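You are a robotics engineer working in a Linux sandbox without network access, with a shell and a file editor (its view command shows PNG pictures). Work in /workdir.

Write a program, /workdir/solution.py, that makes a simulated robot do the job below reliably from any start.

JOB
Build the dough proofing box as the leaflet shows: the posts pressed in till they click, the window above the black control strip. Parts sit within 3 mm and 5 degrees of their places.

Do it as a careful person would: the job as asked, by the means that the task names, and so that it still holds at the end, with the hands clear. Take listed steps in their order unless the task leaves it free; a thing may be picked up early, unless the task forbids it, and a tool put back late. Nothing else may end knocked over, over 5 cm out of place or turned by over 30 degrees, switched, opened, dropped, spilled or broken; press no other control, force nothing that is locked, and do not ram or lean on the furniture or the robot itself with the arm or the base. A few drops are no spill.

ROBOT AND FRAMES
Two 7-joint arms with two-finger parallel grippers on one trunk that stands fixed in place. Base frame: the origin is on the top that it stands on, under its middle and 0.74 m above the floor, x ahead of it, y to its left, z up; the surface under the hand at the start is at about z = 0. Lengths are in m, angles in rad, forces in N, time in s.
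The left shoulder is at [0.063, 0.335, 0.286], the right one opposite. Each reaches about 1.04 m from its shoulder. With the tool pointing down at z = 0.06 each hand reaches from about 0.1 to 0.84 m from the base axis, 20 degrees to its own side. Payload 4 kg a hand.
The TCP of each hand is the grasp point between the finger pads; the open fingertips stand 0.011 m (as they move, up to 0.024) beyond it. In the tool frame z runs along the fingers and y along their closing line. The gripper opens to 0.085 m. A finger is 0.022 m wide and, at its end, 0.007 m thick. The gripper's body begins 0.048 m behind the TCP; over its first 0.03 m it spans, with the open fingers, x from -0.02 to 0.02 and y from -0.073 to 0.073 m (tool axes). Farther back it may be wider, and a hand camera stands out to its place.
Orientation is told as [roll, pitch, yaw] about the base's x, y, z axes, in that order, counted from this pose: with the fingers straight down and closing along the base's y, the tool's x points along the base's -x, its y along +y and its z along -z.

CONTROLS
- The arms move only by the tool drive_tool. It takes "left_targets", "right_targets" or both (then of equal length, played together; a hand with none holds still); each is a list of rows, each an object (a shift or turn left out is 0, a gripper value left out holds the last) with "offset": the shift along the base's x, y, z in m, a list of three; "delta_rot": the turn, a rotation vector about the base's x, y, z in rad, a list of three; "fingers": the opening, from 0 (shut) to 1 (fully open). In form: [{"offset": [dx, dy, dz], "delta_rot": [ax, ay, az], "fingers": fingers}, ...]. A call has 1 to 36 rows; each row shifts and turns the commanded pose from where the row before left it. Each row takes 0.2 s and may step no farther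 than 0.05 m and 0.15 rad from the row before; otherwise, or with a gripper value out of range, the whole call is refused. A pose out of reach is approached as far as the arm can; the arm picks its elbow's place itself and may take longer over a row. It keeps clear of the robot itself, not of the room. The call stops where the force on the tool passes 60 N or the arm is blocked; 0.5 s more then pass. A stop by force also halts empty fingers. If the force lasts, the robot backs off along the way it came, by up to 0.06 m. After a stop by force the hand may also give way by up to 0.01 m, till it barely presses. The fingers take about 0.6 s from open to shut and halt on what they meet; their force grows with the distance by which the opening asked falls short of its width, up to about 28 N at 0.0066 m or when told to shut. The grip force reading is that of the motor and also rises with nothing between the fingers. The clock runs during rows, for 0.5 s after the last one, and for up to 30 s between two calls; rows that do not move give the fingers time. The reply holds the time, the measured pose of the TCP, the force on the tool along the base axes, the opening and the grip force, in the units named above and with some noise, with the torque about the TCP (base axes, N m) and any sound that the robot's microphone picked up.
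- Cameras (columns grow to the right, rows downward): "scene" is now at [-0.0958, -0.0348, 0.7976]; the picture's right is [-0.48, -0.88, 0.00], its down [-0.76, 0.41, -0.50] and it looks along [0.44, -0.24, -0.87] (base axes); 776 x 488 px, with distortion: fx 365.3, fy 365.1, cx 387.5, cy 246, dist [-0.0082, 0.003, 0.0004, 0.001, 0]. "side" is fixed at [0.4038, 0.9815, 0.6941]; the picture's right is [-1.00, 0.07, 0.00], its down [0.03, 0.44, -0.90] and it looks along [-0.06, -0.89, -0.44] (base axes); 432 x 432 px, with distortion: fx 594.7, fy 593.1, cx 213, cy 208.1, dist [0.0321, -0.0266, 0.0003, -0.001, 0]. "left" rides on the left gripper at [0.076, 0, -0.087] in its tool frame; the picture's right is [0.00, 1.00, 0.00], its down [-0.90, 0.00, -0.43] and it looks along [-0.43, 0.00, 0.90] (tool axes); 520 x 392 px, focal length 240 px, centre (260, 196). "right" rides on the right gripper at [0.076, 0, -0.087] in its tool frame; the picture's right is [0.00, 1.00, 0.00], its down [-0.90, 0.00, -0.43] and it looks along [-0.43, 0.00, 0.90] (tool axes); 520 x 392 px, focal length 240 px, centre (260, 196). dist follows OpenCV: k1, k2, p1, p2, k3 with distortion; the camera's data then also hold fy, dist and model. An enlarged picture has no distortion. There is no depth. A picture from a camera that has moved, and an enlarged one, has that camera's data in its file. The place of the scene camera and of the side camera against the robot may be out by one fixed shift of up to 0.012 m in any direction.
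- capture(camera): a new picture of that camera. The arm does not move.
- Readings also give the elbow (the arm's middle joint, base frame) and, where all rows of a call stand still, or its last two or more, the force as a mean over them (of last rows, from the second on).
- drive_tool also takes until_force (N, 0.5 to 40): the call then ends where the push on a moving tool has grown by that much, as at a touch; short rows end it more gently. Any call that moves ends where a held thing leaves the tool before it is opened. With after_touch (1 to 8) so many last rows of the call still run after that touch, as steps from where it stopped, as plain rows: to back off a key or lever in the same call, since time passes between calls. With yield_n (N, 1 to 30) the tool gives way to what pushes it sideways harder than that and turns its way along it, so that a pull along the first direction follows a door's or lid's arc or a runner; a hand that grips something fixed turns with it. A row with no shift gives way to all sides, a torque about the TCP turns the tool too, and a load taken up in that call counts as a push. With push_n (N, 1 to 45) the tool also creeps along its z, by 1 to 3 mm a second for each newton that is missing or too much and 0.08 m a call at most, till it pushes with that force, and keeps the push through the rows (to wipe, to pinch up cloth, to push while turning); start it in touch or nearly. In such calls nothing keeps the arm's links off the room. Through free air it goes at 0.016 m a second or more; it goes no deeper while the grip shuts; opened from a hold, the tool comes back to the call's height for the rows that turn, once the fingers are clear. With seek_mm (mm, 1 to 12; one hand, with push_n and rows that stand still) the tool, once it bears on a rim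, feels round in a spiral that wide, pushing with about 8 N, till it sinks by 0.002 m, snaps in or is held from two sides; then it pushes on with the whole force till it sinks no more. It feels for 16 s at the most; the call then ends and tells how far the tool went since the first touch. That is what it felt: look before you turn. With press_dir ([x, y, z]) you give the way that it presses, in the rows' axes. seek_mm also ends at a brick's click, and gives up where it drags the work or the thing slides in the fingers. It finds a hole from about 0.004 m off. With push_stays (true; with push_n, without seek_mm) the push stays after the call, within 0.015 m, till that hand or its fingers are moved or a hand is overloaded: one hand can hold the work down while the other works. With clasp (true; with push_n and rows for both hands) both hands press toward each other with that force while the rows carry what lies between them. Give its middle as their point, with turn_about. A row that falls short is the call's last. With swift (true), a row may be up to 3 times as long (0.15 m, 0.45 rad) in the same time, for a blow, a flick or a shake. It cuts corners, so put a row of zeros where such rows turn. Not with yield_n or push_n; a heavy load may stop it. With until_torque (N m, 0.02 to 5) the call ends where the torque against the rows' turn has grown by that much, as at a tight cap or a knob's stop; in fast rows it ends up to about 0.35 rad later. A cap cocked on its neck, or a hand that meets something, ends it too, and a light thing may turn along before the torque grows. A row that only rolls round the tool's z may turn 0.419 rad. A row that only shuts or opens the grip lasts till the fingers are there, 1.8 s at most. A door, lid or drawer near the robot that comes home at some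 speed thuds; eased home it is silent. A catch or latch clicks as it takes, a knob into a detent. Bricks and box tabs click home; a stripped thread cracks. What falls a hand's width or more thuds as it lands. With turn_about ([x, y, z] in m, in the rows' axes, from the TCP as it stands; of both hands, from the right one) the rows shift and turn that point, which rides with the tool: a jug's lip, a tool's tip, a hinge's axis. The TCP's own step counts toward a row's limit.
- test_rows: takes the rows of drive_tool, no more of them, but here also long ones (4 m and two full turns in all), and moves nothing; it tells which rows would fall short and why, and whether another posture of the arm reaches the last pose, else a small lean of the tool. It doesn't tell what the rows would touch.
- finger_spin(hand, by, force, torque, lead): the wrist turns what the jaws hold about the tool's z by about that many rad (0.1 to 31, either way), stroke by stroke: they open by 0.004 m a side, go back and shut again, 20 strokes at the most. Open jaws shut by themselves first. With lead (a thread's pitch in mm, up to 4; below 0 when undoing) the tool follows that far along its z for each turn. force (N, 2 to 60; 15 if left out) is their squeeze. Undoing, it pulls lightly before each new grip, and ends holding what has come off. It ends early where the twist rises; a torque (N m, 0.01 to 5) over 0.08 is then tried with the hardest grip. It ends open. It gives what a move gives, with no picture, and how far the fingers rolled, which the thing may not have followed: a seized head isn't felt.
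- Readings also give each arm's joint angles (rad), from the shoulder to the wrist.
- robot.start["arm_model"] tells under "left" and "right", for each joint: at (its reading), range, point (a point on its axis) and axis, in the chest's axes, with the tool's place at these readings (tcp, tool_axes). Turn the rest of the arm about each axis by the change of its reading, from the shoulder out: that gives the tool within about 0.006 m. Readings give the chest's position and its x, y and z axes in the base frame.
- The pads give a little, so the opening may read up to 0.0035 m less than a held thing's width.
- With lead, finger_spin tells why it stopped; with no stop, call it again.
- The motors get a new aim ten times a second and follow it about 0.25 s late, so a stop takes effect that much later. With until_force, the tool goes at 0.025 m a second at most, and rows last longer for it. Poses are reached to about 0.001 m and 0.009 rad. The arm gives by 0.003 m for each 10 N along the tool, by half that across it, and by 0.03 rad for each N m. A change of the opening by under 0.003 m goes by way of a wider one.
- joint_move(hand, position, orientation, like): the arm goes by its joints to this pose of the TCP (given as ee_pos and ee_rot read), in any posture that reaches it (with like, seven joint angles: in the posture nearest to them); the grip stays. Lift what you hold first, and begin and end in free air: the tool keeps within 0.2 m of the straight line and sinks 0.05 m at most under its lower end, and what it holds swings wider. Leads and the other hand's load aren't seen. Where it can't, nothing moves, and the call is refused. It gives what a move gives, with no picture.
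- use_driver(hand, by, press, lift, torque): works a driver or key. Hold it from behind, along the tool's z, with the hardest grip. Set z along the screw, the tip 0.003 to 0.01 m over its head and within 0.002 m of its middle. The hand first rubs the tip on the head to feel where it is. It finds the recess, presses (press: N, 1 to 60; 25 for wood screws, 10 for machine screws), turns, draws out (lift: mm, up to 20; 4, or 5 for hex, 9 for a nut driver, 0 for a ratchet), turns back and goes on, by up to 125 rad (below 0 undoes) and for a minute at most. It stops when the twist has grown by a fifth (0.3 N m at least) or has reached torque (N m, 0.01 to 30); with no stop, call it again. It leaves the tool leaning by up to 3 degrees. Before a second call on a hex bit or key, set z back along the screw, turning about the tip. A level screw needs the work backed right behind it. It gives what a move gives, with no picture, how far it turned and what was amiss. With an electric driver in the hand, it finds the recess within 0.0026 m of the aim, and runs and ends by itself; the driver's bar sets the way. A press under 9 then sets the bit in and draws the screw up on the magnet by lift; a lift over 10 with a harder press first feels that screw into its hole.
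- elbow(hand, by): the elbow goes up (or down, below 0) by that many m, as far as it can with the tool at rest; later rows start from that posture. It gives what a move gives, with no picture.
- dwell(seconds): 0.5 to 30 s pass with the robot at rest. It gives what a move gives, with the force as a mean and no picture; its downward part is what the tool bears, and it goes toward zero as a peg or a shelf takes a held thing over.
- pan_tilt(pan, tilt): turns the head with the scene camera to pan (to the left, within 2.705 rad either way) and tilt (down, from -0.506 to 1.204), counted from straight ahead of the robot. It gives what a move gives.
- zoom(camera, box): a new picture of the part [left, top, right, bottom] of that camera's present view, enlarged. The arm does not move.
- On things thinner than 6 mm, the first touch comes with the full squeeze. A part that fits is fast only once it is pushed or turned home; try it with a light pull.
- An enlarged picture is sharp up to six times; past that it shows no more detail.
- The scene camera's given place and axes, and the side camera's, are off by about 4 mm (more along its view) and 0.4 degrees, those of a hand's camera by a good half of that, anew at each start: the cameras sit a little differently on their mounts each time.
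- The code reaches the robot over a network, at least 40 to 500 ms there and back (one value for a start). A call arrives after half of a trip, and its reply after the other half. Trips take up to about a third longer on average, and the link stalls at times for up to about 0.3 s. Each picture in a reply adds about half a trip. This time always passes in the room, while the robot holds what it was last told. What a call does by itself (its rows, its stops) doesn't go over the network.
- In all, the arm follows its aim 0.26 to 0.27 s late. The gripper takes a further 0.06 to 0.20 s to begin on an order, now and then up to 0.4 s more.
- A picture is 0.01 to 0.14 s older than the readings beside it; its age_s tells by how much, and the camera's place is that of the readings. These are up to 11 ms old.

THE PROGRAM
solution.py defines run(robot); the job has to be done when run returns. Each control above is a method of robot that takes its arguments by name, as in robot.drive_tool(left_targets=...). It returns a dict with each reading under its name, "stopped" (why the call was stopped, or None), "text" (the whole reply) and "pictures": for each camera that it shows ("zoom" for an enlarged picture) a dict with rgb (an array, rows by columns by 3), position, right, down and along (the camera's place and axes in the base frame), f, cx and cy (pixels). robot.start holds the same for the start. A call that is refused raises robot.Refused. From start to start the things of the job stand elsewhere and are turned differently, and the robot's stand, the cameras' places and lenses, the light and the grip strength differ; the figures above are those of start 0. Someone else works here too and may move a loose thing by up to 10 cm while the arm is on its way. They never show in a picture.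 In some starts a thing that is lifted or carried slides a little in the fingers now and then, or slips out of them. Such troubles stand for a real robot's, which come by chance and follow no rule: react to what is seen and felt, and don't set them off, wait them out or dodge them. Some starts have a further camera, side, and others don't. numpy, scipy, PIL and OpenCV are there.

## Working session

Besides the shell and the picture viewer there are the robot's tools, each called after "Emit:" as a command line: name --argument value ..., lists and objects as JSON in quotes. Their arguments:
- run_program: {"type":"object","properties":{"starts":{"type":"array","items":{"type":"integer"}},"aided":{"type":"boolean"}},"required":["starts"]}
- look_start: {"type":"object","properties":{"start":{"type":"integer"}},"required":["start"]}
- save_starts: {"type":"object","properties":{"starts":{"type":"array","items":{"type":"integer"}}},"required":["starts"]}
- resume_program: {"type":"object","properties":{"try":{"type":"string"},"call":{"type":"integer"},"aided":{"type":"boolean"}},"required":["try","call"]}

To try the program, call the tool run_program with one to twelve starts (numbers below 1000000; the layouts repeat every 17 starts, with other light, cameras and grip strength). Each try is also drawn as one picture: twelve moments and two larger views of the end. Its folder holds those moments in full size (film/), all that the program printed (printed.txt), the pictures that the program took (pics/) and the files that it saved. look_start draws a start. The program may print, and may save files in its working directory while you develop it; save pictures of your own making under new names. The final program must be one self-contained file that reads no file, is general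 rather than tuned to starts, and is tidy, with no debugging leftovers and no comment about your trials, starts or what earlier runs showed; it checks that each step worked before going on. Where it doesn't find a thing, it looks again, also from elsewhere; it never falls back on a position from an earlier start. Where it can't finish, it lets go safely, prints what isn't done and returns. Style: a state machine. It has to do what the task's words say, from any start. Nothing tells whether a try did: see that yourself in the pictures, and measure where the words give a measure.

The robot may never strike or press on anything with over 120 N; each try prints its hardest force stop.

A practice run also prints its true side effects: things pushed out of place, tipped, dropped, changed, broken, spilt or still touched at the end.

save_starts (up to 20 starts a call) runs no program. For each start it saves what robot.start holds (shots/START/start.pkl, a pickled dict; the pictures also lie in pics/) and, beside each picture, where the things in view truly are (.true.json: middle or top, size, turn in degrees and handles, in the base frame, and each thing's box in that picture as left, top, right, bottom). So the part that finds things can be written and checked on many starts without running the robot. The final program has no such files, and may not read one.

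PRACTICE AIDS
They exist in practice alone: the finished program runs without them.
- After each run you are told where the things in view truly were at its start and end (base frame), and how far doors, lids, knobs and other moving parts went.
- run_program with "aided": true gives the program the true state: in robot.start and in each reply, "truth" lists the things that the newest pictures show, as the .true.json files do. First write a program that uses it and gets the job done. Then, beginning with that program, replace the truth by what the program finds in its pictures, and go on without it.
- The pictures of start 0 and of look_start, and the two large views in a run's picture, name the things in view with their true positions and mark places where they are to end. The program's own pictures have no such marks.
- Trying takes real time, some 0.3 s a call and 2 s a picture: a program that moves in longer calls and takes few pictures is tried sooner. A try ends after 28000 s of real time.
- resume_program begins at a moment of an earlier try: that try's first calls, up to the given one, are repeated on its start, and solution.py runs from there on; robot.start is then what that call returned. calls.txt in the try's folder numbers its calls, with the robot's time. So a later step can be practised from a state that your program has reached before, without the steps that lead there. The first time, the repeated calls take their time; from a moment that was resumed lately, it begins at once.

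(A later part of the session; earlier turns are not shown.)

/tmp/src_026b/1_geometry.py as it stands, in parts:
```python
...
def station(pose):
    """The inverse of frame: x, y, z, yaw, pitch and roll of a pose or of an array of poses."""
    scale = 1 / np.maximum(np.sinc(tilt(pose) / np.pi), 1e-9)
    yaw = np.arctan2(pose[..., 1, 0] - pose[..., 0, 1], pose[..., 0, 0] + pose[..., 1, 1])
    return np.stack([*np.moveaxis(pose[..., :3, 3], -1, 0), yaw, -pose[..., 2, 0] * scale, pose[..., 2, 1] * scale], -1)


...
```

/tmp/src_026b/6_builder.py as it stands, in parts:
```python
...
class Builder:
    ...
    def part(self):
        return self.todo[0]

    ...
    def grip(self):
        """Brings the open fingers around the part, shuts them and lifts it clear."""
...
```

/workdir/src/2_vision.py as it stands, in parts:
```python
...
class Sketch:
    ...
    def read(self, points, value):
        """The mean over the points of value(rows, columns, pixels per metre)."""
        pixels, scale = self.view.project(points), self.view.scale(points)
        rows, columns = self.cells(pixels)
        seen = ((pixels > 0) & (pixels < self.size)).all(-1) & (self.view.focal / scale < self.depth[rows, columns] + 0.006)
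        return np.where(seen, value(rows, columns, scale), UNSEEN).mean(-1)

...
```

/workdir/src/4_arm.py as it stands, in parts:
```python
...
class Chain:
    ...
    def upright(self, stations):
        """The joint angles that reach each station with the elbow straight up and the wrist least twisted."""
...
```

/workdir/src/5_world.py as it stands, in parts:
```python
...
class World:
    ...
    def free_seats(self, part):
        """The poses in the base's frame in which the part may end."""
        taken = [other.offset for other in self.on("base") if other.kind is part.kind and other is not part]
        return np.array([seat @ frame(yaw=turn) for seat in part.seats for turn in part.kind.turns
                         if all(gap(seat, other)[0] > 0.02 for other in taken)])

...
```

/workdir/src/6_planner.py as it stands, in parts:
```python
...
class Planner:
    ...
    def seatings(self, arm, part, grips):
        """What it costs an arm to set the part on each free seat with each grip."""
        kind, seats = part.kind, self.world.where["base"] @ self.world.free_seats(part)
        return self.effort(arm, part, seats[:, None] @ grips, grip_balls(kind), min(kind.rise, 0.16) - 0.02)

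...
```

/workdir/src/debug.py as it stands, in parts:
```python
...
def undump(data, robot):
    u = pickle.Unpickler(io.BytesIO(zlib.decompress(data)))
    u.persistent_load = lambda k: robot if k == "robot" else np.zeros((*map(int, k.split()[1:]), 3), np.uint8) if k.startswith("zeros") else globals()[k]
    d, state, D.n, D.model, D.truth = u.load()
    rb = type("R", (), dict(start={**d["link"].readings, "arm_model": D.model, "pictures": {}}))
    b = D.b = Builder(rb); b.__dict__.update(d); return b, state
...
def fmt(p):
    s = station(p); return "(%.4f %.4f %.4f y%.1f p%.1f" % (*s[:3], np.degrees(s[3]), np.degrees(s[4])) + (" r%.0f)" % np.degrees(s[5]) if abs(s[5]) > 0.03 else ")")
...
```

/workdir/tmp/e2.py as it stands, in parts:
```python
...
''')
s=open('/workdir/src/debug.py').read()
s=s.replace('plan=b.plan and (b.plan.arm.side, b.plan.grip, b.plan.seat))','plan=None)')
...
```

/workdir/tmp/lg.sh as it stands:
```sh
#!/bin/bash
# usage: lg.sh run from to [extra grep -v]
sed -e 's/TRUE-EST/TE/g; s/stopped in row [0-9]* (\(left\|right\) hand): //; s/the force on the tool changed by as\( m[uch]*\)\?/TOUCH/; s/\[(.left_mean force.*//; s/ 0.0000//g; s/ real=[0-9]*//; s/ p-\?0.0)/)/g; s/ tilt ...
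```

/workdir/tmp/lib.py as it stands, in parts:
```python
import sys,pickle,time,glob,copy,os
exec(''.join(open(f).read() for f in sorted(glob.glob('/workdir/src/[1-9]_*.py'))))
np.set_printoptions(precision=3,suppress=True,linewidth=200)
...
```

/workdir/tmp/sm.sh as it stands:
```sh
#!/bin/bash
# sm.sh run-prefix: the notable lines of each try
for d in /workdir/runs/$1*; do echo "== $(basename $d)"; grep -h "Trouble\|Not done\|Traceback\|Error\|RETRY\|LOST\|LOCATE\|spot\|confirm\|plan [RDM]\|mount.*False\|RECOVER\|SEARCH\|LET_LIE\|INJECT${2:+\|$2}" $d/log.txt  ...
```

Emit:
run_program --starts '[36,43,54,55,46,45,38,44,49,56,47,35]' --aided true

```text
start 36: the program ran to its end; ended at 664 s after 353 calls; force stops 0; side effects: none; picture: runs/028_start36/film.png
truly, at the start (base frame, m): proofer base middle [0.276, 0.222, 0.02], turned -179.0 degrees; water pan middle [0.3, -0.319, 0.008], turned -3.0 degrees; slatted rack middle [0.459, -0.149, 0.015], turned -171.0 degrees; proofer lid middle [0.216, -0.081, 0.019], turned -137.0 degrees; clear window panel middle [0.275, 0.416, 0.065], turned -81.0 degrees; short side panel middle [0.316, 0.422, 0.065], turned -81.0 degrees; short side panel middle [0.358, 0.428, 0.065], turned -81.0 degrees; long back panel middle [0.4, 0.434, 0.065], turned -81.0 degrees; corner post middle [0.495, 0.488, 0.076], turned -89.0 degrees; corner post middle [0.497, 0.433, 0.076], turned -89.0 degrees; corner post middle [0.498, 0.378, 0.076], turned -89.0 degrees; corner post middle [0.499, 0.323, 0.076], turned -89.0 degrees; post stand middle [0.497, 0.405, 0.013], turned -89.0 degrees; crank knob middle [0.469, 0.65, 0.021], turned 90.0 degrees; panel stand middle [0.337, 0.425, 0.015],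 turned -81.0 degrees; spindle middle [0.479, 0.745, 0.085], turned -90.0 degrees
truly, at the end (base frame, m): proofer base middle [0.276, 0.222, 0.02], turned -179.0 degrees; water pan middle [0.275, 0.222, 0.042], turned 2.0 degrees; slatted rack middle [0.276, 0.222, 0.049], turned -179.0 degrees; proofer lid middle [0.275, 0.222, 0.16], turned -179.0 degrees; clear window panel middle [0.273, 0.291, 0.091], turned -179.0 degrees; short side panel middle [0.18, 0.219, 0.091], turned 91.0 degrees; short side panel middle [0.37, 0.223, 0.091], turned 91.0 degrees; long back panel middle [0.276, 0.151, 0.091], turned -179.0 degrees; corner post middle [0.179, 0.29, 0.082], turned -179.0 degrees; corner post middle [0.182, 0.15, 0.082], turned 91.0 degrees; corner post middle [0.372, 0.154, 0.082], turned -179.0 degrees; corner post middle [0.369, 0.294, 0.082], turned 1.0 degrees; feed worm middle [0.279, 0.66, 0.016], turned -90.0 degrees; spindle cap middle [0.369, 0.67, 0.009], turned 90.0 degrees; thumb nut middle [0.369, 0.74, 0.009], turned 90.0 degrees; spindle middle [0.479, 0.745, 0.085], turned -90.0 degrees
The proofing box is built.

start 43: the program ran to its end; ended at 619 s after 353 calls; force stops 0; side effects: none; picture: runs/028_start43/film.png
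truly, at the start (base frame, m): proofer base middle [0.382, -0.241, 0.02], turned -88.0 degrees; water pan middle [0.411, -0.71, 0.008], turned -6.0 degrees; slatted rack middle [0.491, -0.558, 0.015], turned 2.0 degrees; proofer lid middle [0.218, -0.542, 0.019], turned 1.0 degrees; clear window panel middle [0.245, 0.082, 0.065], turned -89.0 degrees; short side panel middle [0.287, 0.082, 0.065], turned -89.0 degrees; short side panel middle [0.329, 0.083, 0.065], turned -89.0 degrees; long back panel middle [0.371, 0.083, 0.065], turned -89.0 degrees; corner post middle [0.475, 0.186, 0.076], turned -93.0 degrees; corner post middle [0.472, 0.131, 0.076], turned -93.0 degrees; corner post middle [0.468, 0.076, 0.076], turned -93.0 degrees; corner post middle [0.465, 0.021, 0.076], turned -93.0 degrees; post stand middle [0.47, 0.103, 0.013], turned -93.0 degrees; leaflet middle [0.631, -0.203, 0.133], turned -90.0 degrees; panel stand middle [0.308, 0.082, 0.015], turned -89.0 degrees; crank knob middle [0.469, 0.25, 0.021], turned 90.0 degrees
truly, at the end (base frame, m): proofer base middle [0.382, -0.241, 0.02], turned -88.0 degrees; water pan middle [0.382, -0.241, 0.042], turned 92.0 degrees; slatted rack middle [0.382, -0.241, 0.049], turned 92.0 degrees; proofer lid middle [0.382, -0.242, 0.16], turned 92.0 degrees; clear window panel middle [0.312, -0.243, 0.091], turned -88.0 degrees; short side panel middle [0.378, -0.146, 0.091], turned -178.0 degrees; short side panel middle [0.384, -0.336, 0.091], turned -178.0 degrees; long back panel middle [0.452, -0.24, 0.091], turned -88.0 degrees; corner post middle [0.309, -0.148, 0.082], turned -179.0 degrees; corner post middle [0.449, -0.144, 0.082], turned -179.0 degrees; corner post middle [0.315,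 -0.338, 0.082], turned -178.0 degrees; corner post middle [0.455, -0.334, 0.082], turned -178.0 degrees; mill foot middle [0.349, 0.68, 0.075], turned -90.0 degrees; grind spacer middle [0.269, 0.505, 0.005], turned -90.0 degrees; cone burr middle [0.269, 0.43, 0.012], turned -90.0 degrees; bearing bush middle [0.359, 0.485, 0.016], turned -90.0 degrees
The proofing box is built.

start 54: the program ran to its end; ended at 883 s after 452 calls; force stops 0; side effects: none; picture: runs/028_start54/film.png
truly, at the start (base frame, m): proofer base middle [0.313, 0.024, 0.02], turned 8.0 degrees; water pan middle [0.317, -0.481, 0.008], turned 78.0 degrees; slatted rack middle [0.568, -0.347, 0.015], turned 171.0 degrees; proofer lid middle [0.29, -0.262, 0.019], turned 33.0 degrees; clear window panel middle [0.277, 0.265, 0.065], turned -73.0 degrees; short side panel middle [0.317, 0.277, 0.065], turned -73.0 degrees; short side panel middle [0.358, 0.289, 0.065], turned -73.0 degrees; long back panel middle [0.398, 0.301, 0.065], turned -73.0 degrees; corner post middle [0.491, 0.387, 0.076], turned -92.0 degrees; corner post middle [0.489, 0.332, 0.076], turned -92.0 degrees; corner post middle [0.488, 0.277, 0.076], turned -92.0 degrees; corner post middle [0.486, 0.222, 0.076], turned -92.0 degrees; post stand middle [0.488, 0.305, 0.013], turned -92.0 degrees; crank knob middle [0.469, 0.45, 0.021], turned 90.0 degrees; panel stand middle [0.337, 0.283, 0.015], turned -73.0 degrees; spindle middle [0.479, 0.545, 0.085], turned -90.0 degrees
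truly, at the end (base frame, m): proofer base middle [0.314, 0.024, 0.02], turned 8.0 degrees; water pan middle [0.314, 0.025, 0.042], turned -172.0 degrees; slatted rack middle [0.313, 0.024, 0.049], turned -172.0 degrees; proofer lid middle [0.315, 0.023, 0.16], turned 8.0 degrees; clear window panel middle [0.324, -0.044, 0.091], turned -172.0 degrees; short side panel middle [0.408, 0.039, 0.091], turned -82.0 degrees; short side panel middle [0.22, 0.012, 0.091], turned -82.0 degrees; long back panel middle [0.303, 0.093, 0.091], turned 8.0 degrees; corner post middle [0.398, 0.107, 0.082], turned -172.0 degrees; corner post middle [0.418, -0.031, 0.082], turned -172.0 degrees; corner post middle [0.21, 0.08, 0.082], turned -82.0 degrees; corner post middle [0.23, -0.058, 0.082], turned -82.0 degrees; cone burr middle [0.269, 0.63, 0.012], turned -90.0 degrees; grind spacer middle [0.269, 0.705, 0.005], turned -90.0 degrees; ring burr middle [0.279, 0.54, 0.01], turned -90.0 degrees; bearing bush middle [0.359, 0.685, 0.016], turned -90.0 degrees
Trouble: the pan has left the fingers
Trouble: the post 3 has left the fingers
The proofing box is built.

start 55: the program ran to its end; ended at 754 s after 418 calls; force stops 0; side effects: none; picture: runs/028_start55/film.png
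truly, at the start (base frame, m): proofer base middle [0.279, -0.353, 0.02], turned -113.0 degrees; water pan middle [0.314, -0.913, 0.008], turned -104.0 degrees; slatted rack middle [0.374, -0.648, 0.015], turned -157.0 degrees; proofer lid middle [0.09, -0.632, 0.019], turned -18.0 degrees; clear window panel middle [0.11, -0.113, 0.065], turned -82.0 degrees; short side panel middle [0.152, -0.107, 0.065], turned -82.0 degrees; short side panel middle [0.193, -0.101, 0.065], turned -82.0 degrees; long back panel middle [0.235, -0.096, 0.065], turned -82.0 degrees; corner post middle [0.341, 0.036, 0.076], turned -81.0 degrees; corner post middle [0.35, -0.018, 0.076], turned -81.0 degrees; corner post middle [0.358, -0.073, 0.076], turned -81.0 degrees; corner post middle [0.366, -0.127, 0.076], turned -81.0 degrees; post stand middle [0.354, -0.045, 0.013], turned -81.0 degrees; crank knob middle [0.419, 0.1, 0.021], turned 90.0 degrees; spindle middle [0.429, 0.195, 0.085], turned -90.0 degrees; spindle cap middle [0.319, 0.12, 0.009], turned 90.0 degrees
truly, at the end (base frame, m): proofer base middle [0.278, -0.353, 0.02], turned -114.0 degrees; water pan middle [0.278, -0.353, 0.042], turned -114.0 degrees; slatted rack middle [0.278, -0.352, 0.049], turned -113.0 degrees; proofer lid middle [0.28, -0.353, 0.16], turned 66.0 degrees; clear window panel middle [0.214, -0.326, 0.091], turned -114.0 degrees; short side panel middle [0.239, -0.44, 0.091], turned 156.0 degrees; short side panel middle [0.317, -0.267, 0.091], turned 156.0 degrees; long back panel middle [0.342, -0.382, 0.091], turned -113.0 degrees; corner post middle [0.176, -0.412, 0.082], turned 156.0 degrees; corner post middle [0.252, -0.238, 0.082], turned -113.0 degrees; corner post middle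 [0.381, -0.294, 0.082], turned 156.0 degrees; corner post middle [0.305, -0.468, 0.082], turned 156.0 degrees; mill foot middle [0.299, 0.53, 0.075], turned -90.0 degrees
The proofing box is built.

start 46: the program ran to its end; ended at 1391 s after 694 calls; force stops 0; side effects: none; picture: runs/028_start46/film.png
truly, at the start (base frame, m): proofer base middle [0.231, -0.518, 0.02], turned 141.0 degrees; water pan middle [0.312, -1.044, 0.008], turned -88.0 degrees; slatted rack middle [0.557, -0.856, 0.015], turned -78.0 degrees; proofer lid middle [0.24, -0.823, 0.019], turned -161.0 degrees; clear window panel middle [0.21, -0.216, 0.065], turned -107.0 degrees; short side panel middle [0.25, -0.228, 0.065], turned -107.0 degrees; short side panel middle [0.29, -0.241, 0.065], turned -107.0 degrees; long back panel middle [0.331, -0.253, 0.065], turned -107.0 degrees; corner post middle [0.46, -0.198, 0.076], turned -89.0 degrees; corner post middle [0.461, -0.253, 0.076], turned -89.0 degrees; corner post middle [0.462, -0.308, 0.076], turned -89.0 degrees; corner post middle [0.463, -0.363, 0.076], turned -89.0 degrees; spindle middle [0.479, 0.045, 0.085], turned -90.0 degrees; crank knob middle [0.469, -0.05, 0.021], turned 90.0 degrees; leaflet middle [0.631, -0.532, 0.133], turned -94.0 degrees; spindle stand middle [0.479, 0.045, 0.013], turned 90.0 degrees
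truly, at the end (base frame, m): proofer base middle [0.229, -0.521, 0.02], turned 141.0 degrees; slatted rack middle [0.229, -0.521, 0.049], turned 141.0 degrees; proofer lid middle [0.228, -0.522, 0.16], turned 141.0 degrees; clear window panel middle [0.274, -0.468, 0.091], turned 141.0 degrees; short side panel middle [0.156, -0.462, 0.091], turned 51.0 degrees; short side panel middle [0.303, -0.582, 0.091], turned 51.0 degrees; long back panel middle [0.185, -0.576, 0.091], turned 141.0 degrees; corner post middle [0.2, -0.407, 0.082], turned 141.0 degrees; corner post middle [0.112, -0.516, 0.082], turned 141.0 degrees; corner post middle [0.259, -0.636, 0.082], turned 141.0 degrees; corner post middle [0.347, -0.527, 0.082], turned -129.0 degrees
Trouble: the post 1 has left the fingers
The proofing box is built.

start 45: the program ran to its end; ended at 685 s after 358 calls; force stops 0; side effects: none; picture: runs/028_start45/film.png
truly, at the start (base frame, m): proofer base middle [0.277, -0.245, 0.02], turned -152.0 degrees; water pan middle [0.264, -0.709, 0.008], turned 34.0 degrees; slatted rack middle [0.571, -0.626, 0.015], turned -111.0 degrees; proofer lid middle [0.217, -0.505, 0.019], turned -178.0 degrees; clear window panel middle [0.258, 0.096, 0.065], turned -121.0 degrees; short side panel middle [0.294, 0.075, 0.065], turned -121.0 degrees; short side panel middle [0.33, 0.053, 0.065], turned -121.0 degrees; long back panel middle [0.366, 0.032, 0.065], turned -121.0 degrees; corner post middle [0.484, 0.106, 0.076], turned -86.0 degrees; corner post middle [0.488, 0.051, 0.076], turned -86.0 degrees; corner post middle [0.492, -0.004, 0.076], turned -86.0 degrees; corner post middle [0.496, -0.059, 0.076], turned -86.0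 degrees; post stand middle [0.49, 0.024, 0.013], turned -86.0 degrees; panel stand middle [0.312, 0.064, 0.015], turned -121.0 degrees; leaflet middle [0.653, -0.219, 0.133], turned -90.0 degrees; crank knob middle [0.469, 0.25, 0.021], turned 90.0 degrees
truly, at the end (base frame, m): proofer base middle [0.277, -0.245, 0.02], turned -152.0 degrees; water pan middle [0.277, -0.245, 0.042], turned -152.0 degrees; slatted rack middle [0.277, -0.244, 0.049], turned 28.0 degrees; proofer lid middle [0.277, -0.245, 0.16], turned -152.0 degrees; clear window panel middle [0.244, -0.183, 0.091], turned -152.0 degrees; short side panel middle [0.194, -0.29, 0.091], turned -62.0 degrees; short side panel middle [0.361, -0.2, 0.091], turned 118.0 degrees; long back panel middle [0.309, -0.307, 0.091], turned -152.0 degrees; corner post middle [0.226, -0.351, 0.082], turned -62.0 degrees; corner post middle [0.16, -0.228, 0.082], turned 28.0 degrees; corner post middle [0.393, -0.262, 0.082], turned -152.0 degrees; corner post middle [0.328, -0.139, 0.082], turned -152.0 degrees; mill foot middle [0.349, 0.68, 0.075], turned -90.0 degrees; grind spacer middle [0.269, 0.505, 0.005], turned -90.0 degrees; cone burr middle [0.269, 0.43, 0.012], turned -90.0 degrees; bearing bush middle [0.359, 0.485, 0.016], turned -90.0 degrees
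The proofing box is built.

start 38: the program ran to its end; ended at 715 s after 360 calls; force stops 0; side effects: none; picture: runs/028_start38/film.png
truly, at the start (base frame, m): proofer base middle [0.279, -0.353, 0.02], turned -113.0 degrees; water pan middle [0.314, -0.913, 0.008], turned -104.0 degrees; slatted rack middle [0.374, -0.648, 0.015], turned -157.0 degrees; proofer lid middle [0.09, -0.632, 0.019], turned -18.0 degrees; clear window panel middle [0.11, -0.113, 0.065], turned -82.0 degrees; short side panel middle [0.152, -0.107, 0.065], turned -82.0 degrees; short side panel middle [0.193, -0.101, 0.065], turned -82.0 degrees; long back panel middle [0.235, -0.096, 0.065], turned -82.0 degrees; corner post middle [0.341, 0.036, 0.076], turned -81.0 degrees; corner post middle [0.35, -0.018, 0.076], turned -81.0 degrees; corner post middle [0.358, -0.073, 0.076], turned -81.0 degrees; corner post middle [0.366, -0.127, 0.076], turned -81.0 degrees; post stand middle [0.354, -0.045, 0.013], turned -81.0 degrees; crank knob middle [0.419, 0.1, 0.021], turned 90.0 degrees; spindle middle [0.429, 0.195, 0.085], turned -90.0 degrees; spindle cap middle [0.319, 0.12, 0.009], turned 90.0 degrees
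truly, at the end (base frame, m): proofer base middle [0.278, -0.352, 0.02], turned -113.0 degrees; water pan middle [0.278, -0.352, 0.042], turned -114.0 degrees; slatted rack middle [0.28, -0.352, 0.049], turned -113.0 degrees; proofer lid middle [0.278, -0.352, 0.16], turned 67.0 degrees; clear window panel middle [0.214, -0.325, 0.091], turned -114.0 degrees; short side panel middle [0.24, -0.439, 0.091], turned 157.0 degrees; short side panel middle [0.316, -0.265, 0.091], turned 157.0 degrees; long back panel middle [0.343, -0.381, 0.091], turned -113.0 degrees; corner post middle [0.176, -0.412, 0.082], turned 157.0 degrees; corner post middle [0.252, -0.237, 0.082], turned -114.0 degrees; corner post middle [0.38, -0.293, 0.082], turned 157.0 degrees; corner post middle [0.305, -0.467, 0.082], turned 157.0 degrees; mill foot middle [0.299, 0.53, 0.075], turned -90.0 degrees
The proofing box is built.

start 44: the program ran to its end; ended at 644 s after 357 calls; force stops 0; side effects: none; picture: runs/028_start44/film.png
truly, at the start (base frame, m): proofer base middle [0.341, -0.348, 0.02], turned 16.0 degrees; water pan middle [0.336, -0.829, 0.008], turned 162.0 degrees; slatted rack middle [0.567, -0.703, 0.015], turned -1.0 degrees; proofer lid middle [0.162, -0.643, 0.019], turned 158.0 degrees; clear window panel middle [0.179, -0.062, 0.065], turned -103.0 degrees; short side panel middle [0.219, -0.071, 0.065], turned -103.0 degrees; short side panel middle [0.26, -0.081, 0.065], turned -103.0 degrees; long back panel middle [0.301, -0.09, 0.065], turned -103.0 degrees; corner post middle [0.412, 0.029, 0.076], turned -74.0 degrees; corner post middle [0.427, -0.024, 0.076], turned -74.0 degrees; corner post middle [0.442, -0.077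, 0.076], turned -74.0 degrees; corner post middle [0.457, -0.13, 0.076], turned -74.0 degrees; post stand middle [0.434, -0.051, 0.013], turned -74.0 degrees; panel stand middle [0.24, -0.076, 0.015], turned -103.0 degrees; crank knob middle [0.469, 0.15, 0.021], turned 90.0 degrees; spindle cap middle [0.369, 0.17, 0.009], turned 90.0 degrees
truly, at the end (base frame, m): proofer base middle [0.341, -0.348, 0.02], turned 15.0 degrees; water pan middle [0.341, -0.348, 0.042], turned -165.0 degrees; slatted rack middle [0.34, -0.348, 0.049], turned 15.0 degrees; proofer lid middle [0.341, -0.347, 0.16], turned -165.0 degrees; clear window panel middle [0.359, -0.416, 0.091], turned -165.0 degrees; short side panel middle [0.249, -0.373, 0.091], turned 105.0 degrees; short side panel middle [0.432, -0.322, 0.091], turned 105.0 degrees; long back panel middle [0.322, -0.281, 0.091], turned -164.0 degrees; corner post middle [0.23, -0.306, 0.082], turned -74.0 degrees; corner post middle [0.268, -0.441, 0.082], turned -165.0 degrees; corner post middle [0.451, -0.39, 0.082], turned -164.0 degrees; corner post middle [0.414, -0.255, 0.082], turned -164.0 degrees; mill foot middle [0.349, 0.58, 0.075], turned -90.0 degrees
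The proofing box is built.

start 49: the program ran to its end; ended at 913 s after 537 calls; force stops 0; side effects: none; picture: runs/028_start49/film.png
truly, at the start (base frame, m): proofer base middle [0.347, -0.11, 0.02], turned -72.0 degrees; water pan middle [0.322, -0.561, 0.008], turned 47.0 degrees; slatted rack middle [0.584, -0.502, 0.015], turned 5.0 degrees; proofer lid middle [0.26, -0.392, 0.019], turned -4.0 degrees; clear window panel middle [0.269, 0.129, 0.065], turned -59.0 degrees; short side panel middle [0.304, 0.151, 0.065], turned -59.0 degrees; short side panel middle [0.34, 0.173, 0.065], turned -59.0 degrees; long back panel middle [0.376, 0.194, 0.065], turned -59.0 degrees; corner post middle [0.496, 0.251, 0.076], turned -97.0 degrees; corner post middle [0.49, 0.196, 0.076], turned -97.0 degrees; corner post middle [0.483, 0.142, 0.076], turned -97.0 degrees; corner post middle [0.477, 0.087, 0.076], turned -97.0 degrees; post stand middle [0.486, 0.169, 0.013], turned -97.0 degrees; panel stand middle [0.322, 0.162, 0.015], turned -59.0 degrees; leaflet middle [0.638, -0.18, 0.133], turned -87.0 degrees; crank knob middle [0.469, 0.35, 0.021], turned 90.0 degrees
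truly, at the end (base frame, m): proofer base middle [0.347, -0.111, 0.02], turned -72.0 degrees; water pan middle [0.347, -0.11, 0.042], turned 108.0 degrees; slatted rack middle [0.347, -0.111, 0.049], turned 108.0 degrees; proofer lid middle [0.348, -0.11, 0.16], turned 108.0 degrees; clear window panel middle [0.281, -0.132, 0.091], turned -72.0 degrees; short side panel middle [0.376, -0.202, 0.091], turned 18.0 degrees; short side panel middle [0.317, -0.021, 0.091], turned 18.0 degrees; long back panel middle [0.414, -0.089, 0.091], turned -72.0 degrees; corner post middle [0.384, 0.001, 0.082], turned -72.0 degrees; corner post middle [0.251, -0.042, 0.082], turned -72.0 degrees; corner post middle [0.31, -0.223, 0.082], turned -162.0 degrees; corner post middle [0.443, -0.179, 0.082], turned -162.0 degrees; grind spacer middle [0.269, 0.605, 0.005], turned -90.0 degrees; cone burr middle [0.269, 0.53, 0.012], turned -90.0 degrees; bearing bush middle [0.359, 0.585, 0.016], turned -90.0 degrees; mill foot middle [0.349, 0.78, 0.075], turned -90.0 degrees
Trouble: the pan has left the fingers
Trouble: the rack has left the fingers
Trouble: the rack has left the fingers
Trouble: the lid has left the fingers
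The proofing box is built.

start 56: the program ran to its end; ended at 570 s after 240 calls; force stops 0; side effects: none; picture: runs/028_start56/film.png
truly, at the start (base frame, m): proofer base middle [0.358, -0.016, 0.02], turned -118.0 degrees; water pan middle [0.37, -0.514, 0.008], turned -78.0 degrees; slatted rack middle [0.617, -0.328, 0.015], turned -155.0 degrees; proofer lid middle [0.334, -0.316, 0.019], turned 16.0 degrees; clear window panel middle [0.287, 0.286, 0.065], turned -90.0 degrees; short side panel middle [0.329, 0.285, 0.065], turned -90.0 degrees; short side panel middle [0.371, 0.285, 0.065], turned -90.0 degrees; long back panel middle [0.413, 0.285, 0.065], turned -90.0 degrees; corner post middle [0.491, 0.389, 0.076], turned -94.0 degrees; corner post middle [0.487, 0.334, 0.076], turned -94.0 degrees; corner post middle [0.483, 0.279, 0.076], turned -94.0 degrees; corner post middle [0.479, 0.225, 0.076], turned -94.0 degrees; leaflet middle [0.642, -0.012, 0.133], turned -90.0 degrees; panel stand middle [0.35, 0.285, 0.015], turned -90.0 degrees; post stand middle [0.485, 0.307, 0.013], turned -94.0 degrees; crank knob middle [0.469, 0.45, 0.021], turned 90.0 degrees
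truly, at the end (base frame, m): proofer base middle [0.358, -0.016, 0.02], turned -118.0 degrees; water pan middle [0.358, -0.015, 0.042], turned -118.0 degrees; slatted rack middle [0.593, -0.492, 0.015], turned 0.0 degrees; proofer lid middle [0.334, -0.316, 0.019], turned 16.0 degrees; clear window panel middle [0.287, 0.286, 0.065], turned -90.0 degrees; short side panel middle [0.329, 0.285, 0.065], turned -90.0 degrees; short side panel middle [0.371, 0.285, 0.065], turned -90.0 degrees; long back panel middle [0.413, 0.285, 0.065], turned -90.0 degrees; corner post middle [0.491, 0.389, 0.076], turned -94.0 degrees; corner post middle [0.487, 0.334, 0.076], turned -94.0 degrees; corner post middle [0.483, 0.279, 0.076], turned -94.0 degrees; corner post middle [0.479, 0.225, 0.076], turned -94.0 degrees; cone burr middle [0.269, 0.63, 0.012], turned -90.0 degrees; grind spacer middle [0.269, 0.705, 0.005], turned -90.0 degrees; ring burr middle [0.279, 0.54, 0.01], turned -90.0 degrees; bearing bush middle [0.359, 0.685, 0.016], turned -90.0 degrees
Trouble: the base isn't where it was
Trouble: the base isn't where it was
Trouble: the base isn't where it was
Trouble: the base isn't where it was
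Trouble: the base isn't where it was
Trouble: the base isn't where it was
Trouble: the base isn't where it was
Trouble: the base isn't where it was
Trouble: the base isn't where it was
Trouble: the base isn't where it was
Trouble: the base isn't where it was
Trouble: the base isn't where it was
Trouble: the base isn't where it was
Trouble: the base isn't where it was
Trouble: too many tries with the rack
Not done: rack, post 1, post 2, post 3, post 4, back panel, side panel 1, side panel 2, window, lid

start 47: the program ran to its end; ended at 893 s after 438 calls; force stops 0; side effects: none; picture: runs/028_start47/film.png
truly, at the start (base frame, m): proofer base middle [0.41, -0.054, 0.02], turned 176.0 degrees; water pan middle [0.18, -0.542, 0.008], turned 115.0 degrees; slatted rack middle [0.567, -0.409, 0.015], turned -92.0 degrees; proofer lid middle [0.287, -0.32, 0.019], turned -164.0 degrees; clear window panel middle [0.192, 0.223, 0.065], turned -96.0 degrees; short side panel middle [0.234, 0.219, 0.065], turned -96.0 degrees; short side panel middle [0.275, 0.215, 0.065], turned -96.0 degrees; long back panel middle [0.317, 0.21, 0.065], turned -96.0 degrees; corner post middle [0.438, 0.324, 0.076], turned -95.0 degrees; corner post middle [0.433, 0.27, 0.076], turned -95.0 degrees; corner post middle [0.428, 0.215, 0.076], turned -95.0 degrees; corner post middle [0.423, 0.16, 0.076], turned -95.0 degrees; post stand middle [0.431, 0.242, 0.013], turned -95.0 degrees; leaflet middle [0.647, -0.059, 0.133], turned -90.0 degrees; crank knob middle [0.469, 0.45, 0.021], turned 90.0 degrees; panel stand middle [0.255, 0.217, 0.015], turned -96.0 degrees
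truly, at the end (base frame, m): proofer base middle [0.411, -0.054, 0.02], turned 176.0 degrees; water pan middle [0.411, -0.054, 0.042], turned 176.0 degrees; slatted rack middle [0.411, -0.053, 0.049], turned -4.0 degrees; proofer lid middle [0.411, -0.053, 0.16], turned 176.0 degrees; clear window panel middle [0.415, 0.016, 0.091], turned 176.0 degrees; short side panel middle [0.506, -0.06, 0.091], turned -94.0 degrees; short side panel middle [0.316, -0.048, 0.091], turned -94.0 degrees; long back panel middle [0.406, -0.123, 0.091], turned 176.0 degrees; corner post middle [0.311, -0.117, 0.082], turned 86.0 degrees; corner post middle [0.51, 0.01, 0.082], turned -4.0 degrees; corner post middle [0.321, 0.023, 0.082], turned -94.0 degrees; corner post middle [0.5, -0.13, 0.082], turned 176.0 degrees; cone burr middle [0.269, 0.63, 0.012], turned -90.0 degrees; grind spacer middle [0.269, 0.705, 0.005], turned -90.0 degrees; ring burr middle [0.279, 0.54, 0.01], turned -90.0 degrees; bearing bush middle [0.359, 0.685, 0.016], turned -90.0 degrees
Trouble: the back panel has left the fingers
The proofing box is built.

start 35: the program ran to its end; ended at 879 s after 445 calls; force stops 1, the hardest at 64 N; side effects: none; picture: runs/028_start35/film.png
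truly, at the start (base frame, m): proofer base middle [0.314, -0.047, 0.02], turned 127.0 degrees; water pan middle [0.312, -0.541, 0.008], turned -102.0 degrees; slatted rack middle [0.553, -0.348, 0.015], turned -136.0 degrees; proofer lid middle [0.27, -0.321, 0.019], turned 7.0 degrees; clear window panel middle [0.205, 0.246, 0.065], turned -90.0 degrees; short side panel middle [0.247, 0.246, 0.065], turned -90.0 degrees; short side panel middle [0.289, 0.245, 0.065], turned -90.0 degrees; long back panel middle [0.331, 0.245, 0.065], turned -90.0 degrees; corner post middle [0.428, 0.319, 0.076], turned -75.0 degrees; corner post middle [0.442, 0.266, 0.076], turned -75.0 degrees; corner post middle [0.457, 0.213, 0.076], turned -75.0 degrees; corner post middle [0.471, 0.16, 0.076], turned -75.0 degrees; post stand middle [0.449, 0.24, 0.013], turned -75.0 degrees; leaflet middle [0.644, -0.008, 0.133], turned -92.0 degrees; panel stand middle [0.268, 0.246, 0.015], turned -90.0 degrees; crank knob middle [0.469, 0.45, 0.021], turned 90.0 degrees
truly, at the end (base frame, m): proofer base middle [0.251, 0.135, 0.02], turned 100.0 degrees; water pan middle [0.251, 0.134, 0.042], turned -80.0 degrees; slatted rack middle [0.251, 0.134, 0.049], turned -80.0 degrees; proofer lid middle [0.39, -0.097, 0.019], turned 86.0 degrees; clear window panel middle [0.32, 0.146, 0.091], turned -80.0 degrees; short side panel middle [0.234, 0.229, 0.091], turned -170.0 degrees; short side panel middle [0.267, 0.042, 0.091], turned -170.0 degrees; long back panel middle [0.182, 0.123, 0.091], turned -80.0 degrees; corner post middle [0.166, 0.217, 0.082], turned -80.0 degrees; corner post middle [0.199, 0.03, 0.082], turned -80.0 degrees; corner post middle [0.304, 0.241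, 0.082], turned -80.0 degrees; corner post middle [0.337, 0.054, 0.082], turned -171.0 degrees; cone burr middle [0.269, 0.63, 0.012], turned -90.0 degrees; grind spacer middle [0.269, 0.705, 0.005], turned -90.0 degrees; ring burr middle [0.279, 0.54, 0.01], turned -90.0 degrees; bearing bush middle [0.359, 0.685, 0.016], turned -90.0 degrees
Trouble: the pan has left the fingers
Trouble: the right arm has no clear way
Trouble: the right arm didn't arrive (stopped in row 14 (right hand): the force on the tool passed its limit at 64 N (the readings are from after the stop); the commanded pose is now the measured one)
Trouble: the right arm didn't arrive (None)
Trouble: the right arm didn't arrive (None)
Trouble: the lid won't go in
Trouble: the right arm can't take the lid to its seat
Not done: lid
```

```bash
cd /workdir; tmp/sm.sh 028 | grep -v "base isn't\|RECOVER rack" | cut -c1-150
```

```text
== 028_start35
Trouble: the pan has left the fingers
#51 LOST pan
#52 LOCATE pan
 #68 spot [0.77 0.77 0.76 0.76] (0.314 -0.542 0.005 y-101.6 p0.2 r-4) TE(-1.4 -0.8 2.4 y-0.4 tilt0)
 #85 confirm True 0.87/390 (0.314 -0.541 0.006 y-102.1 p-1.2) tilt 1 TE(-0.6 -0.2 1.6 y0.1 tilt0) 
Trouble: the right arm has no clear way
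#376 RECOVER lid
Trouble: the right arm didn't arrive (stopped in row 14 (right hand): the force on the tool passed its limit at 64 N (the readings are from after the 
#383 RECOVER lid
Trouble: the right arm didn't arrive (None)
#390 RECOVER lid
Trouble: the right arm didn't arrive (None)
#391 RECOVER lid
#403 RETRY lid
#409 RETRY lid
#415 RETRY lid
#421 RETRY lid
#427 RETRY lid
#433 RETRY lid
Trouble: the lid won't go in
#434 RECOVER lid
Trouble: the right arm can't take the lid to its seat
Not done: lid
== 028_start36
== 028_start38
== 028_start43
#339 RETRY lid
== 028_start44
== 028_start45
== 028_start46
#67 LOCATE pan
 #83 spot [0. 0. 0. 0.]
 #98 spot [0.25 0. 0. 0. ] (0.233 -0.523 0.042 y-37.5 p3.1) TE(-4.6 3.2 -0.5 y-0.5 tilt0)
 #113 confirm True 0.62/279 (0.232 -0.519 0.038 y-38.1 p3.8) tilt 4 TE(-1.4 1.1 3.8 y0.1 tilt0) 
#121 LOCATE pan
 #136 spot [0. 0. 0. 0.]
 #151 spot [0. 0. 0. 0.]
 #168 spot [0.32 0. 0. 0. ] (0.231 -0.519 0.041 y-37.1 p-2.0 r4) TE(-0.8 0.4 1.0 y-0.9 tilt0)
 #184 confirm True 0.67/303 (0.231 -0.519 0.038 y-38.3 p-0.4) tilt 0 TE(-0.7 0.6 3.6 y0.3 tilt0) 
#192 LOCATE pan
 #207 spot [0. 0. 0. 0.]
 #222 spot [0.23 0. 0. 0. ] (0.229 -0.522 0.046 y-38.1 p0.2 r-11) TE(0.2 4.2 -3.7 y0.1 tilt0)
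 #237 confirm True 0.61/273 (0.230 -0.521 0.040 y-38.3 p0.8 r-6) tilt 6 TE(0.3 1.4 1.5 y0.3 tilt0) 
#257 LOCATE pan
 #273 spot [0.33 0. 0. 0. ] (0.231 -0.521 0.039 y-38.6 p0.5 r2) TE(-2.5 1.7 2.9 y-0.4 tilt0)
 #288 confirm True 0.61/275 (0.230 -0.520 0.038 y-38.9 p3.6) tilt 4 TE(-1.6 0.6 3.4 y-0.1 tilt0) 
#296 LOCATE pan
 #311 spot [0.22 0. 0. 0. ] (0.231 -0.525 0.043 y142.3 p-3.9 r5) TE(4.4 -3.1 -1.6 y-1.3 tilt0)
 #326 confirm True 0.56/251 (0.230 -0.521 0.039 y141.4 p-3.7 r3) tilt 5 TE(1.9 -0.8 2.1 y-0.4 tilt0) 
Trouble: the post 1 has left the fingers
#384 LOST post 1
#385 LOCATE post 1
 #400 spot [0.22 0.22 0.14 0.01] (0.417 -0.450 0.067 y27.0 p-0.1) TE(-0.2 0.5 0.9 y-3.0 tilt0)
 #415 confirm True 0.91/722 (0.417 -0.450 0.067 y24.2) tilt 0 TE(-0.2 0.5 0.6 y-0.2 tilt0) ['1.21', '0.00']
#638 LOCATE window
 #654 spot [0.37 0.24 0.22 0.18] (0.273 -0.467 0.091 y140.4 p1.1) TE(-0.8 -0.3 -0.2 y0.6 tilt0)
 #669 confirm True 0.89/250 (0.273 -0.466 0.090 y140.6) tilt 1 TE(-0.9 0.6 0.8 y0.4 tilt0) 
== 028_start47
 plan Drag right cost 13.41 start(0.187 -0.540 0.037 y0.0 p22.9) [0.24 0.04 0. ]
#48 LOCATE pan
 #63 spot [0.57 0.57 0.54 0.31] (0.416 -0.503 0.010 y-64.7 p6.6) TE(0.2 0.7 -2.7 y-0.3 tilt0)
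 #78 confirm True 0.95/428 (0.416 -0.503 0.006 y-64.9 p-0.3) tilt 0 TE(0.1 0.3 1.1 y-0.1 tilt0) 
Trouble: the back panel has left the fingers
#246 LOST back panel
#247 LOCATE back panel
 #262 spot [0.67 0.67 0.67 0.67] (0.294 0.210 0.078 y-96.8 p-1.5 r-155) TE(-0.2 0.8 0.3 y0.8 tilt25)
 #277 confirm True 0.88/673 (0.294 0.210 0.078 y-96.3 p-0.7 r-155) tilt 155 TE(-0.2 0.5 -0.2 y0.3 tilt25) 
 plan Meeting right cost 3.75 grip(0.000 0.000 0.106 y0.0) giver_pose(0.633 0.128 0.305 y47.6 p14.1 r-61) 
== 028_start49
Trouble: the pan has left the fingers
#53 LOST pan
#54 LOCATE pan
 #69 spot [0.68 0.56 0.53 0.43] (0.322 -0.561 0.008 y-132.5 p0.6 r-5) TE(-0.3 0.7 -0.3 y-0.5 tilt0)
 #84 confirm True 0.89/401 (0.322 -0.561 0.006 y-132.7 p-0.1) tilt 1 TE(-0.0 0.6 1.6 y-0.3 tilt0) 
Trouble: the rack has left the fingers
#122 LOST rack
#123 LOCATE rack
 #138 spot [0.65 0.65 0.65 0.53] (0.583 -0.501 0.014 y-176.0) TE(-0.1 0.4 0.8 y-0.0 tilt0)
 #153 confirm True 1.00/1212 (0.583 -0.501 0.014 y-176.0 p0.1) tilt 0 TE(-0.1 0.3 0.8 y-0.0 tilt0) 
Trouble: the rack has left the fingers
#164 LOST rack
#165 LOCATE rack
 #181 spot [0.77 0.77 0.77 0.77] (0.583 -0.502 0.015 y-174.0 p0.1) TE(0.1 0.1 -0.0 y0.0 tilt0)
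 #197 confirm True 1.00/1206 (0.583 -0.503 0.014 y-174.0) tilt 0 TE(-0.0 0.0 1.0 y0.0 tilt0) 
#410 RETRY side panel 2
Trouble: the lid has left the fingers
#474 LOST lid
#475 LOCATE lid
 #493 spot [0.95 0.95 0.95 0.95] (0.259 -0.392 0.019 y-2.6 p-0.1) TE(0.5 0.2 -0.6 y-0.4 tilt0)
 #509 confirm True 0.95/695 (0.259 -0.392 0.019 y-2.6 p-0.1) tilt 0 TE(0.5 0.5 0.0 y-0.4 tilt0) 
== 028_start54
Trouble: the pan has left the fingers
#55 LOST pan
#56 LOCATE pan
 #72 spot [0.46 0.45 0.44 0.21] (0.422 -0.288 0.017 y-53.9 p13.0 r4) TE(-1.0 0.7 1.1 y-0.1 tilt13)
 #88 confirm True 0.63/285 (0.422 -0.288 0.016 y-53.8 p11.8) tilt 12 TE(-0.9 0.4 2.2 y-0.2 tilt13) 
Trouble: the post 3 has left the fingers
#198 LOST post 3
#199 LOCATE post 3
 #214 spot [0.26 0.25 0.25 0.14] (0.488 0.127 0.067 y-97.6) TE(0.0 -1.2 0.7 y-0.4 tilt0)
 #229 confirm True 0.88/695 (0.488 0.127 0.067 y-97.6) tilt 0 TE(-0.1 -1.1 0.2 y-0.4 tilt0) ['1.20', '0.00']
#389 RETRY window
#402 RETRY window
== 028_start55
#321 RETRY window
#334 RETRY window
#356 LOCATE window
 #375 spot [0.34 0.33 0.32 0.28] (0.214 -0.325 0.092 y-113.7) TE(0.7 -0.0 -1.0 y-0.3 tilt0) (0.251 -0.335 0.105 y66.3 p0.4 r137) TE(-5.8 -37.7 -15.3 y
 #391 confirm True 0.75/495 (0.214 -0.325 0.092 y-113.6 p0.1) tilt 0 TE(0.6 0.0 -1.1 y-0.4 tilt0) 
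== 028_start56
#126 RETRY rack
#133 RETRY rack
#196 RETRY rack
#203 RETRY rack
#218 RETRY rack
#225 RETRY rack
#232 RETRY rack
Trouble: too many tries with the rack
Not done: rack, post 1, post 2, post 3, post 4, back panel, side panel 1, side panel 2, window, lid
```

```bash
cd /workdir; bash tmp/lg.sh 028_start35 362 404 "find base\|measure lid\|find lid"; echo; bash tmp/lg.sh 028_start56 60 135 "find \|measure rack" | head -42
```

```text
 plan Fetch right cost 3.14 grip(0.0000 0.0436 y150.0 p25.8) 
#363 t=680 APPROACH lid
 #370 r (0.2094 -0.3816 0.0438 y-24.6 p25.7) F [-1.0, 0.1, 0.3] T [0.01, -0.01, -0.03] op 0.0639 
 #374 r (0.2099 -0.3832 0.0432 y-24.3 p26.0) F [-0.5, 0.2, 0.6] T [-0.18, 0.04, 0.02] op 0.0297 
#374 t=696 LIFT lid
 #376 hold 0.43 nominal TE(-0.3 0.3 0.8 y0.3 tilt7) fit TE(-0.5 0.4 0.4 y0.3 tilt7) p0.2
#376 t=698 CARRY lid
Trouble: the right arm has no clear way
#376 t=698 RECOVER lid
 #380 measure base 0.89/197 [-0.7 0.8 0.8 3.3] TE(0.8 -0.6 -0.3 y0.2)
 #380 measure base 0.83/141 [-0.4 -0.7 0.8 53.9] TE(0.8 -0.6 -0.3 y0.2)
#380 t=714 CARRY lid
 #383 r (0.3713 -0.1335 0.2741 y-75.9 p16.8 r2) F [0.1, -2.1, 3.0] T [-0.24, 0.09, 0.05] op 0.0286 the force on the tool passed its limit 
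Trouble: the right arm didn't arrive (the force on the tool passed its limit at 64 N (the readings are from after the stop); the commanded pose is now the measured one)
#383 t=727 RECOVER lid
 #387 measure base 0.88/197 [0.4 0.3 0.7 0.4] TE(0.4 -0.8 -0.2 y0.2)
 #387 measure base 0.87/151 [ 1.6 0.5 0.6 50.7] TE(0.5 -0.8 -0.1 y0.2)
#387 t=739 CARRY lid
Trouble: the right arm didn't arrive (None)
#390 t=754 RECOVER lid
Trouble: the right arm didn't arrive (None)
#391 t=761 RECOVER lid
 #395 measure base 0.16/36 [ 1.4 1.4 0. -1. ] TE(37.7 -12.3 0.5 y-11.7)
 #395 measure base 0.85/194 [-0.1 0.3 0.2 -6.1] TE(0.7 -1.1 0.3 y0.0)
#395 t=772 CARRY lid
 seat (0.0000 0.1410 y0.0) hand (0.2987 -0.0157 0.2315 y-94.5 p24.8 r-2)
#398 t=785 ALIGN lid
 #399 hold 0.07 nominal TE(-5.0 3.7 9.0 y15.0 tilt57) fit TE(-5.2 3.8 8.5 y15.0 tilt57) p0.2
 #401 r (0.2973 -0.0158 0.2329 y-93.9 p25.1) F [0.1, -0.7, -1.0] T [-0.03, 0.07, 0.08] op 0.0296 TOUCH 
 #402 r (0.2981 -0.0164 0.2318 y-94.0 p25.1) F [0.1, -0.4, -1.3] T [-0.04, 0.12, 0.02] op 0.0296 TOUCH 
 #403 hold 0.10 nominal TE(-5.4 3.5 8.7 y13.6 tilt57) fit TE(-5.7 3.6 8.3 y13.6 tilt57) p0.2
 over seat 47.6 False
#403 t=791 RETRY lid
 nudge [0. 0.] twist None aim error [-5.6909 2.6148]
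#404 t=792 ALIGN lid

 #61 r (0.3574 -0.0152 0.0591 y62.1 p-0.3) F [-1.5, -1.0, -0.4] T [-0.01, 0.01, -0.02] op 0.0561 
 #62 r (0.3574 -0.0153 0.0590 y62.2 p-0.3) F [0.4, 0.9, -0.2] T [-0.04, -0.02, 0.0] op 0.0561 TOUCH 
 over seat 1.1 False
 #63 r (0.3574 -0.0153 0.0589 y62.2 p-0.3) F [-0.5, 0.2, -0.2] T [-0.04, 0.0, -0.01] op 0.079 
 #65 measure base 1.00/156 [-0. 0.3 -0.1 0.3] TE(-0.6 0.4 0.6 y-0.4)
 #65 measure base 1.00/156 [ 1.3 -0.1 -0.1 0.3] TE(-0.6 0.4 0.6 y-0.4)
 placed pan TE(-1.5 -0.0 0.0 y-0.4) fit 0.81/73 [-0.9 0.8 -0.2 9.3]
 plan Fetch right cost 1.77 grip(0.0000 0.0390 y0.0) 
#65 t=122 APPROACH rack
 #73 r (0.5974 -0.3457 0.0386 y-156.5 p-0.1) F [0.2, -1.0, 0.8] T [-0.04, -0.02, 0.0] op 0.0494 
 #76 r (0.5974 -0.3468 0.0389 y-156.5 p-0.1) F [-0.6, 0.0, 0.4] T [-0.06, 0.0, -0.01] op 0.0432 
#76 t=142 LIFT rack
 #78 hold 0.88 nominal TE(27.0 0.0 -0.5 y-0.5) fit TE(27.1 -0.4 0.2 y-0.5) p-0.0
#78 t=144 CARRY rack
 seat (0.0000 0.0340 y180.0) hand (0.3583 -0.0159 0.1399 y62.1 p-0.1)
#80 t=157 ALIGN rack
 #81 measure base 0.26/15 [-0. 0. -0.1 0.3] TE(-0.6 0.4 0.6 y-0.4)
Trouble: the base isn't where it was
#81 t=157 RECOVER rack
 #85 measure base 1.00/174 [-0.8 -0.1 -0.1 -2.4] TE(0.1 0.5 0.6 y-0.3)
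 #85 measure base 1.00/174 [ 0.6 -0.5 -0.1 -2.4] TE(0.1 0.5 0.6 y-0.3)
#85 t=169 CARRY rack
 seat (0.0000 0.0340 y180.0) hand (0.3586 -0.0155 0.1398 y62.2 p0.3)
#88 t=182 ALIGN rack
 #89 measure base 0.32/18 [-2. -0.2 0.3 0.9] TE(2.1 0.7 0.2 y-0.3)
Trouble: the base isn't where it was
#89 t=182 RECOVER rack
 #93 measure base 1.00/174 [-0.1 0.1 -0.3 0.4] TE(0.2 0.4 0.8 y-0.3)
 #93 measure base 1.00/174 [ 1.3 -0.4 -0.3 0.4] TE(0.2 0.4 0.8 y-0.3)
#93 t=194 CARRY rack
 seat (0.0000 0.0340 y180.0) hand (0.3574 -0.0162 0.1386 y62.5 p-0.2)
#96 t=207 ALIGN rack
 #97 measure base 0.47/27 [ 0.7 -0.3 -0. 1.3] TE(-0.5 0.7 0.5 y-0.4)
Trouble: the base isn't where it was
#97 t=207 RECOVER rack
 #101 measure base 1.00/174 [ 0. -0.2 -0.1 -0.2] TE(0.2 0.6 0.6 y-0.3)
 #101 measure base 1.00/174 [ 1.4 -0.6 -0.1 -0.2] TE(0.2 0.6 0.6 y-0.3)
#101 t=220 CARRY rack
 seat (0.0000 0.0340 y180.0) hand (0.3576 -0.0162 0.1399 y62.4 p0.1)
#104 t=232 ALIGN rack
 #105 measure base 0.42/24 [ 0.8 -0.1 -0.1 1.1] TE(-0.6 0.7 0.6 y-0.3)
Trouble: the base isn't where it was
```

```bash
cd /workdir; ls runs/028_start35 | grep -v "^v\|^s[0-9]"; ls runs/028_start35 | grep "^s3[6-9]"; ls runs/028_start35/pics | tail -22 | tr '\n' ' '; sed -n '376,396p' runs/028_start35/calls.txt | cut -c1-260; cat > tmp/st.py <<'EOF'
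"""load a dumped state offline"""
import sys,glob,os
os.chdir('/tmp')
exec(''.join(open(f).read() for f in sorted(glob.glob('/workdir/src/[1-9]_*.py'))+['/workdir/src/debug.py']))
print=builtins.print
def state(f):
    f=sorted(glob.glob('/workdir/runs/'+f.replace(':','*/s')+'*.pk'))[0]
    b,s=undump(open(f,'rb').read(),None); return b
EOF
cat > tmp/t1.py <<'EOF'
exec(open('/workdir/tmp/st.py').read())
for n in (376,380,383,387,390,391,395):
    b=state('028_start35:%d'%n); a=b.arms['right']; print(n,fmt(a.pose),a.angles)
b=state('028_start35:376_carry'); a=b.arm
c=b.planner.seatings(a,b.part,b.part.grip[None]); print(c.T); H=b.world.where['base']@b.world.free_seats(b.part)@b.part.grip
print([fmt(h) for h in H],a.chain.upright(station(H)))
EOF
python3 tmp/t1.py
```

```text
calls.txt
film
film.png
log.txt
pics
printed.txt
solution.py
s363_choose.pk
s376_carry.pk
s376_recover.pk
s380_carry.pk
s383_recover.pk
s387_carry.pk
s390_recover.pk
s391_recover.pk
s395_carry.pk
451_right.json 451_right.png 456_right.json 456_right.png 458_right.json 458_right.png 462_right.json 462_right.png 464_right.json 464_right.png 468_right.json 468_right.png 470_right.json 470_right.png 474_right.json 474_right.png 476_right.json 476_right.png 481_right.json 481_right.png 486_zoom.json 486_zoom.png 376 698.6 s capture
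377 705.9 s drive_tool
378 711.5 s drive_tool
379 714.1 s joint_move
380 714.3 s zoom
381 720.2 s drive_tool
382 723.2 s joint_move
383 726.8 s drive_tool
384 730.5 s drive_tool
385 736.1 s drive_tool
386 738.7 s joint_move
387 738.9 s zoom
388 744.8 s drive_tool
389 747.8 s joint_move
390 754.2 s drive_tool
391 761.2 s drive_tool
392 763.2 s drive_tool
393 768.7 s drive_tool
394 771.5 s joint_move
395 771.6 s zoom
396 777.6 s drive_tool
376 (0.2087 -0.3838 0.0788 y-24.3 p25.9) [-0.377  0.49   0.014  2.344 -0.031  0.759 -0.007]
380 (0.2900 -0.4719 0.3601 y-31.5 p-0.0) [-0.424 -0.103  0.117  1.785  0.012  1.461 -0.01 ]
383 (0.3713 -0.1335 0.2741 y-75.9 p16.8 r2) [ 0.134  0.141 -0.206  1.868 -0.293  1.094 -1.532]
387 (0.2902 -0.4712 0.3576 y-31.5 p0.3) [-0.372 -0.101  0.162  1.791  0.016  1.457 -0.017]
390 (0.3129 -0.0593 0.2367 y98.0 p33.2 r2) [ 0.773  0.616 -0.49   1.484  0.483  1.674  0.358]
391 (0.2916 -0.4597 0.3482 y-33.0 p-7.1) [-0.318 -0.206  0.122  1.911  0.065  1.314 -0.15 ]
395 (0.2895 -0.4707 0.3607 y-31.6 p-0.2) [-0.333 -0.113  0.192  1.791  0.023  1.459 -0.03 ]
[[0.2055 0.0276]]
['(0.3142 -0.0470 0.1846 y-83.4 p25.8)', '(0.3142 -0.0470 0.1846 y96.6 p25.8)'] [[ 0.5017  0.2311  0.      2.171  -0.6925  0.6829 -1.4234]
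 [ 1.048   0.557   0.      1.6224  0.2692  1.3407  0.5258]]
```

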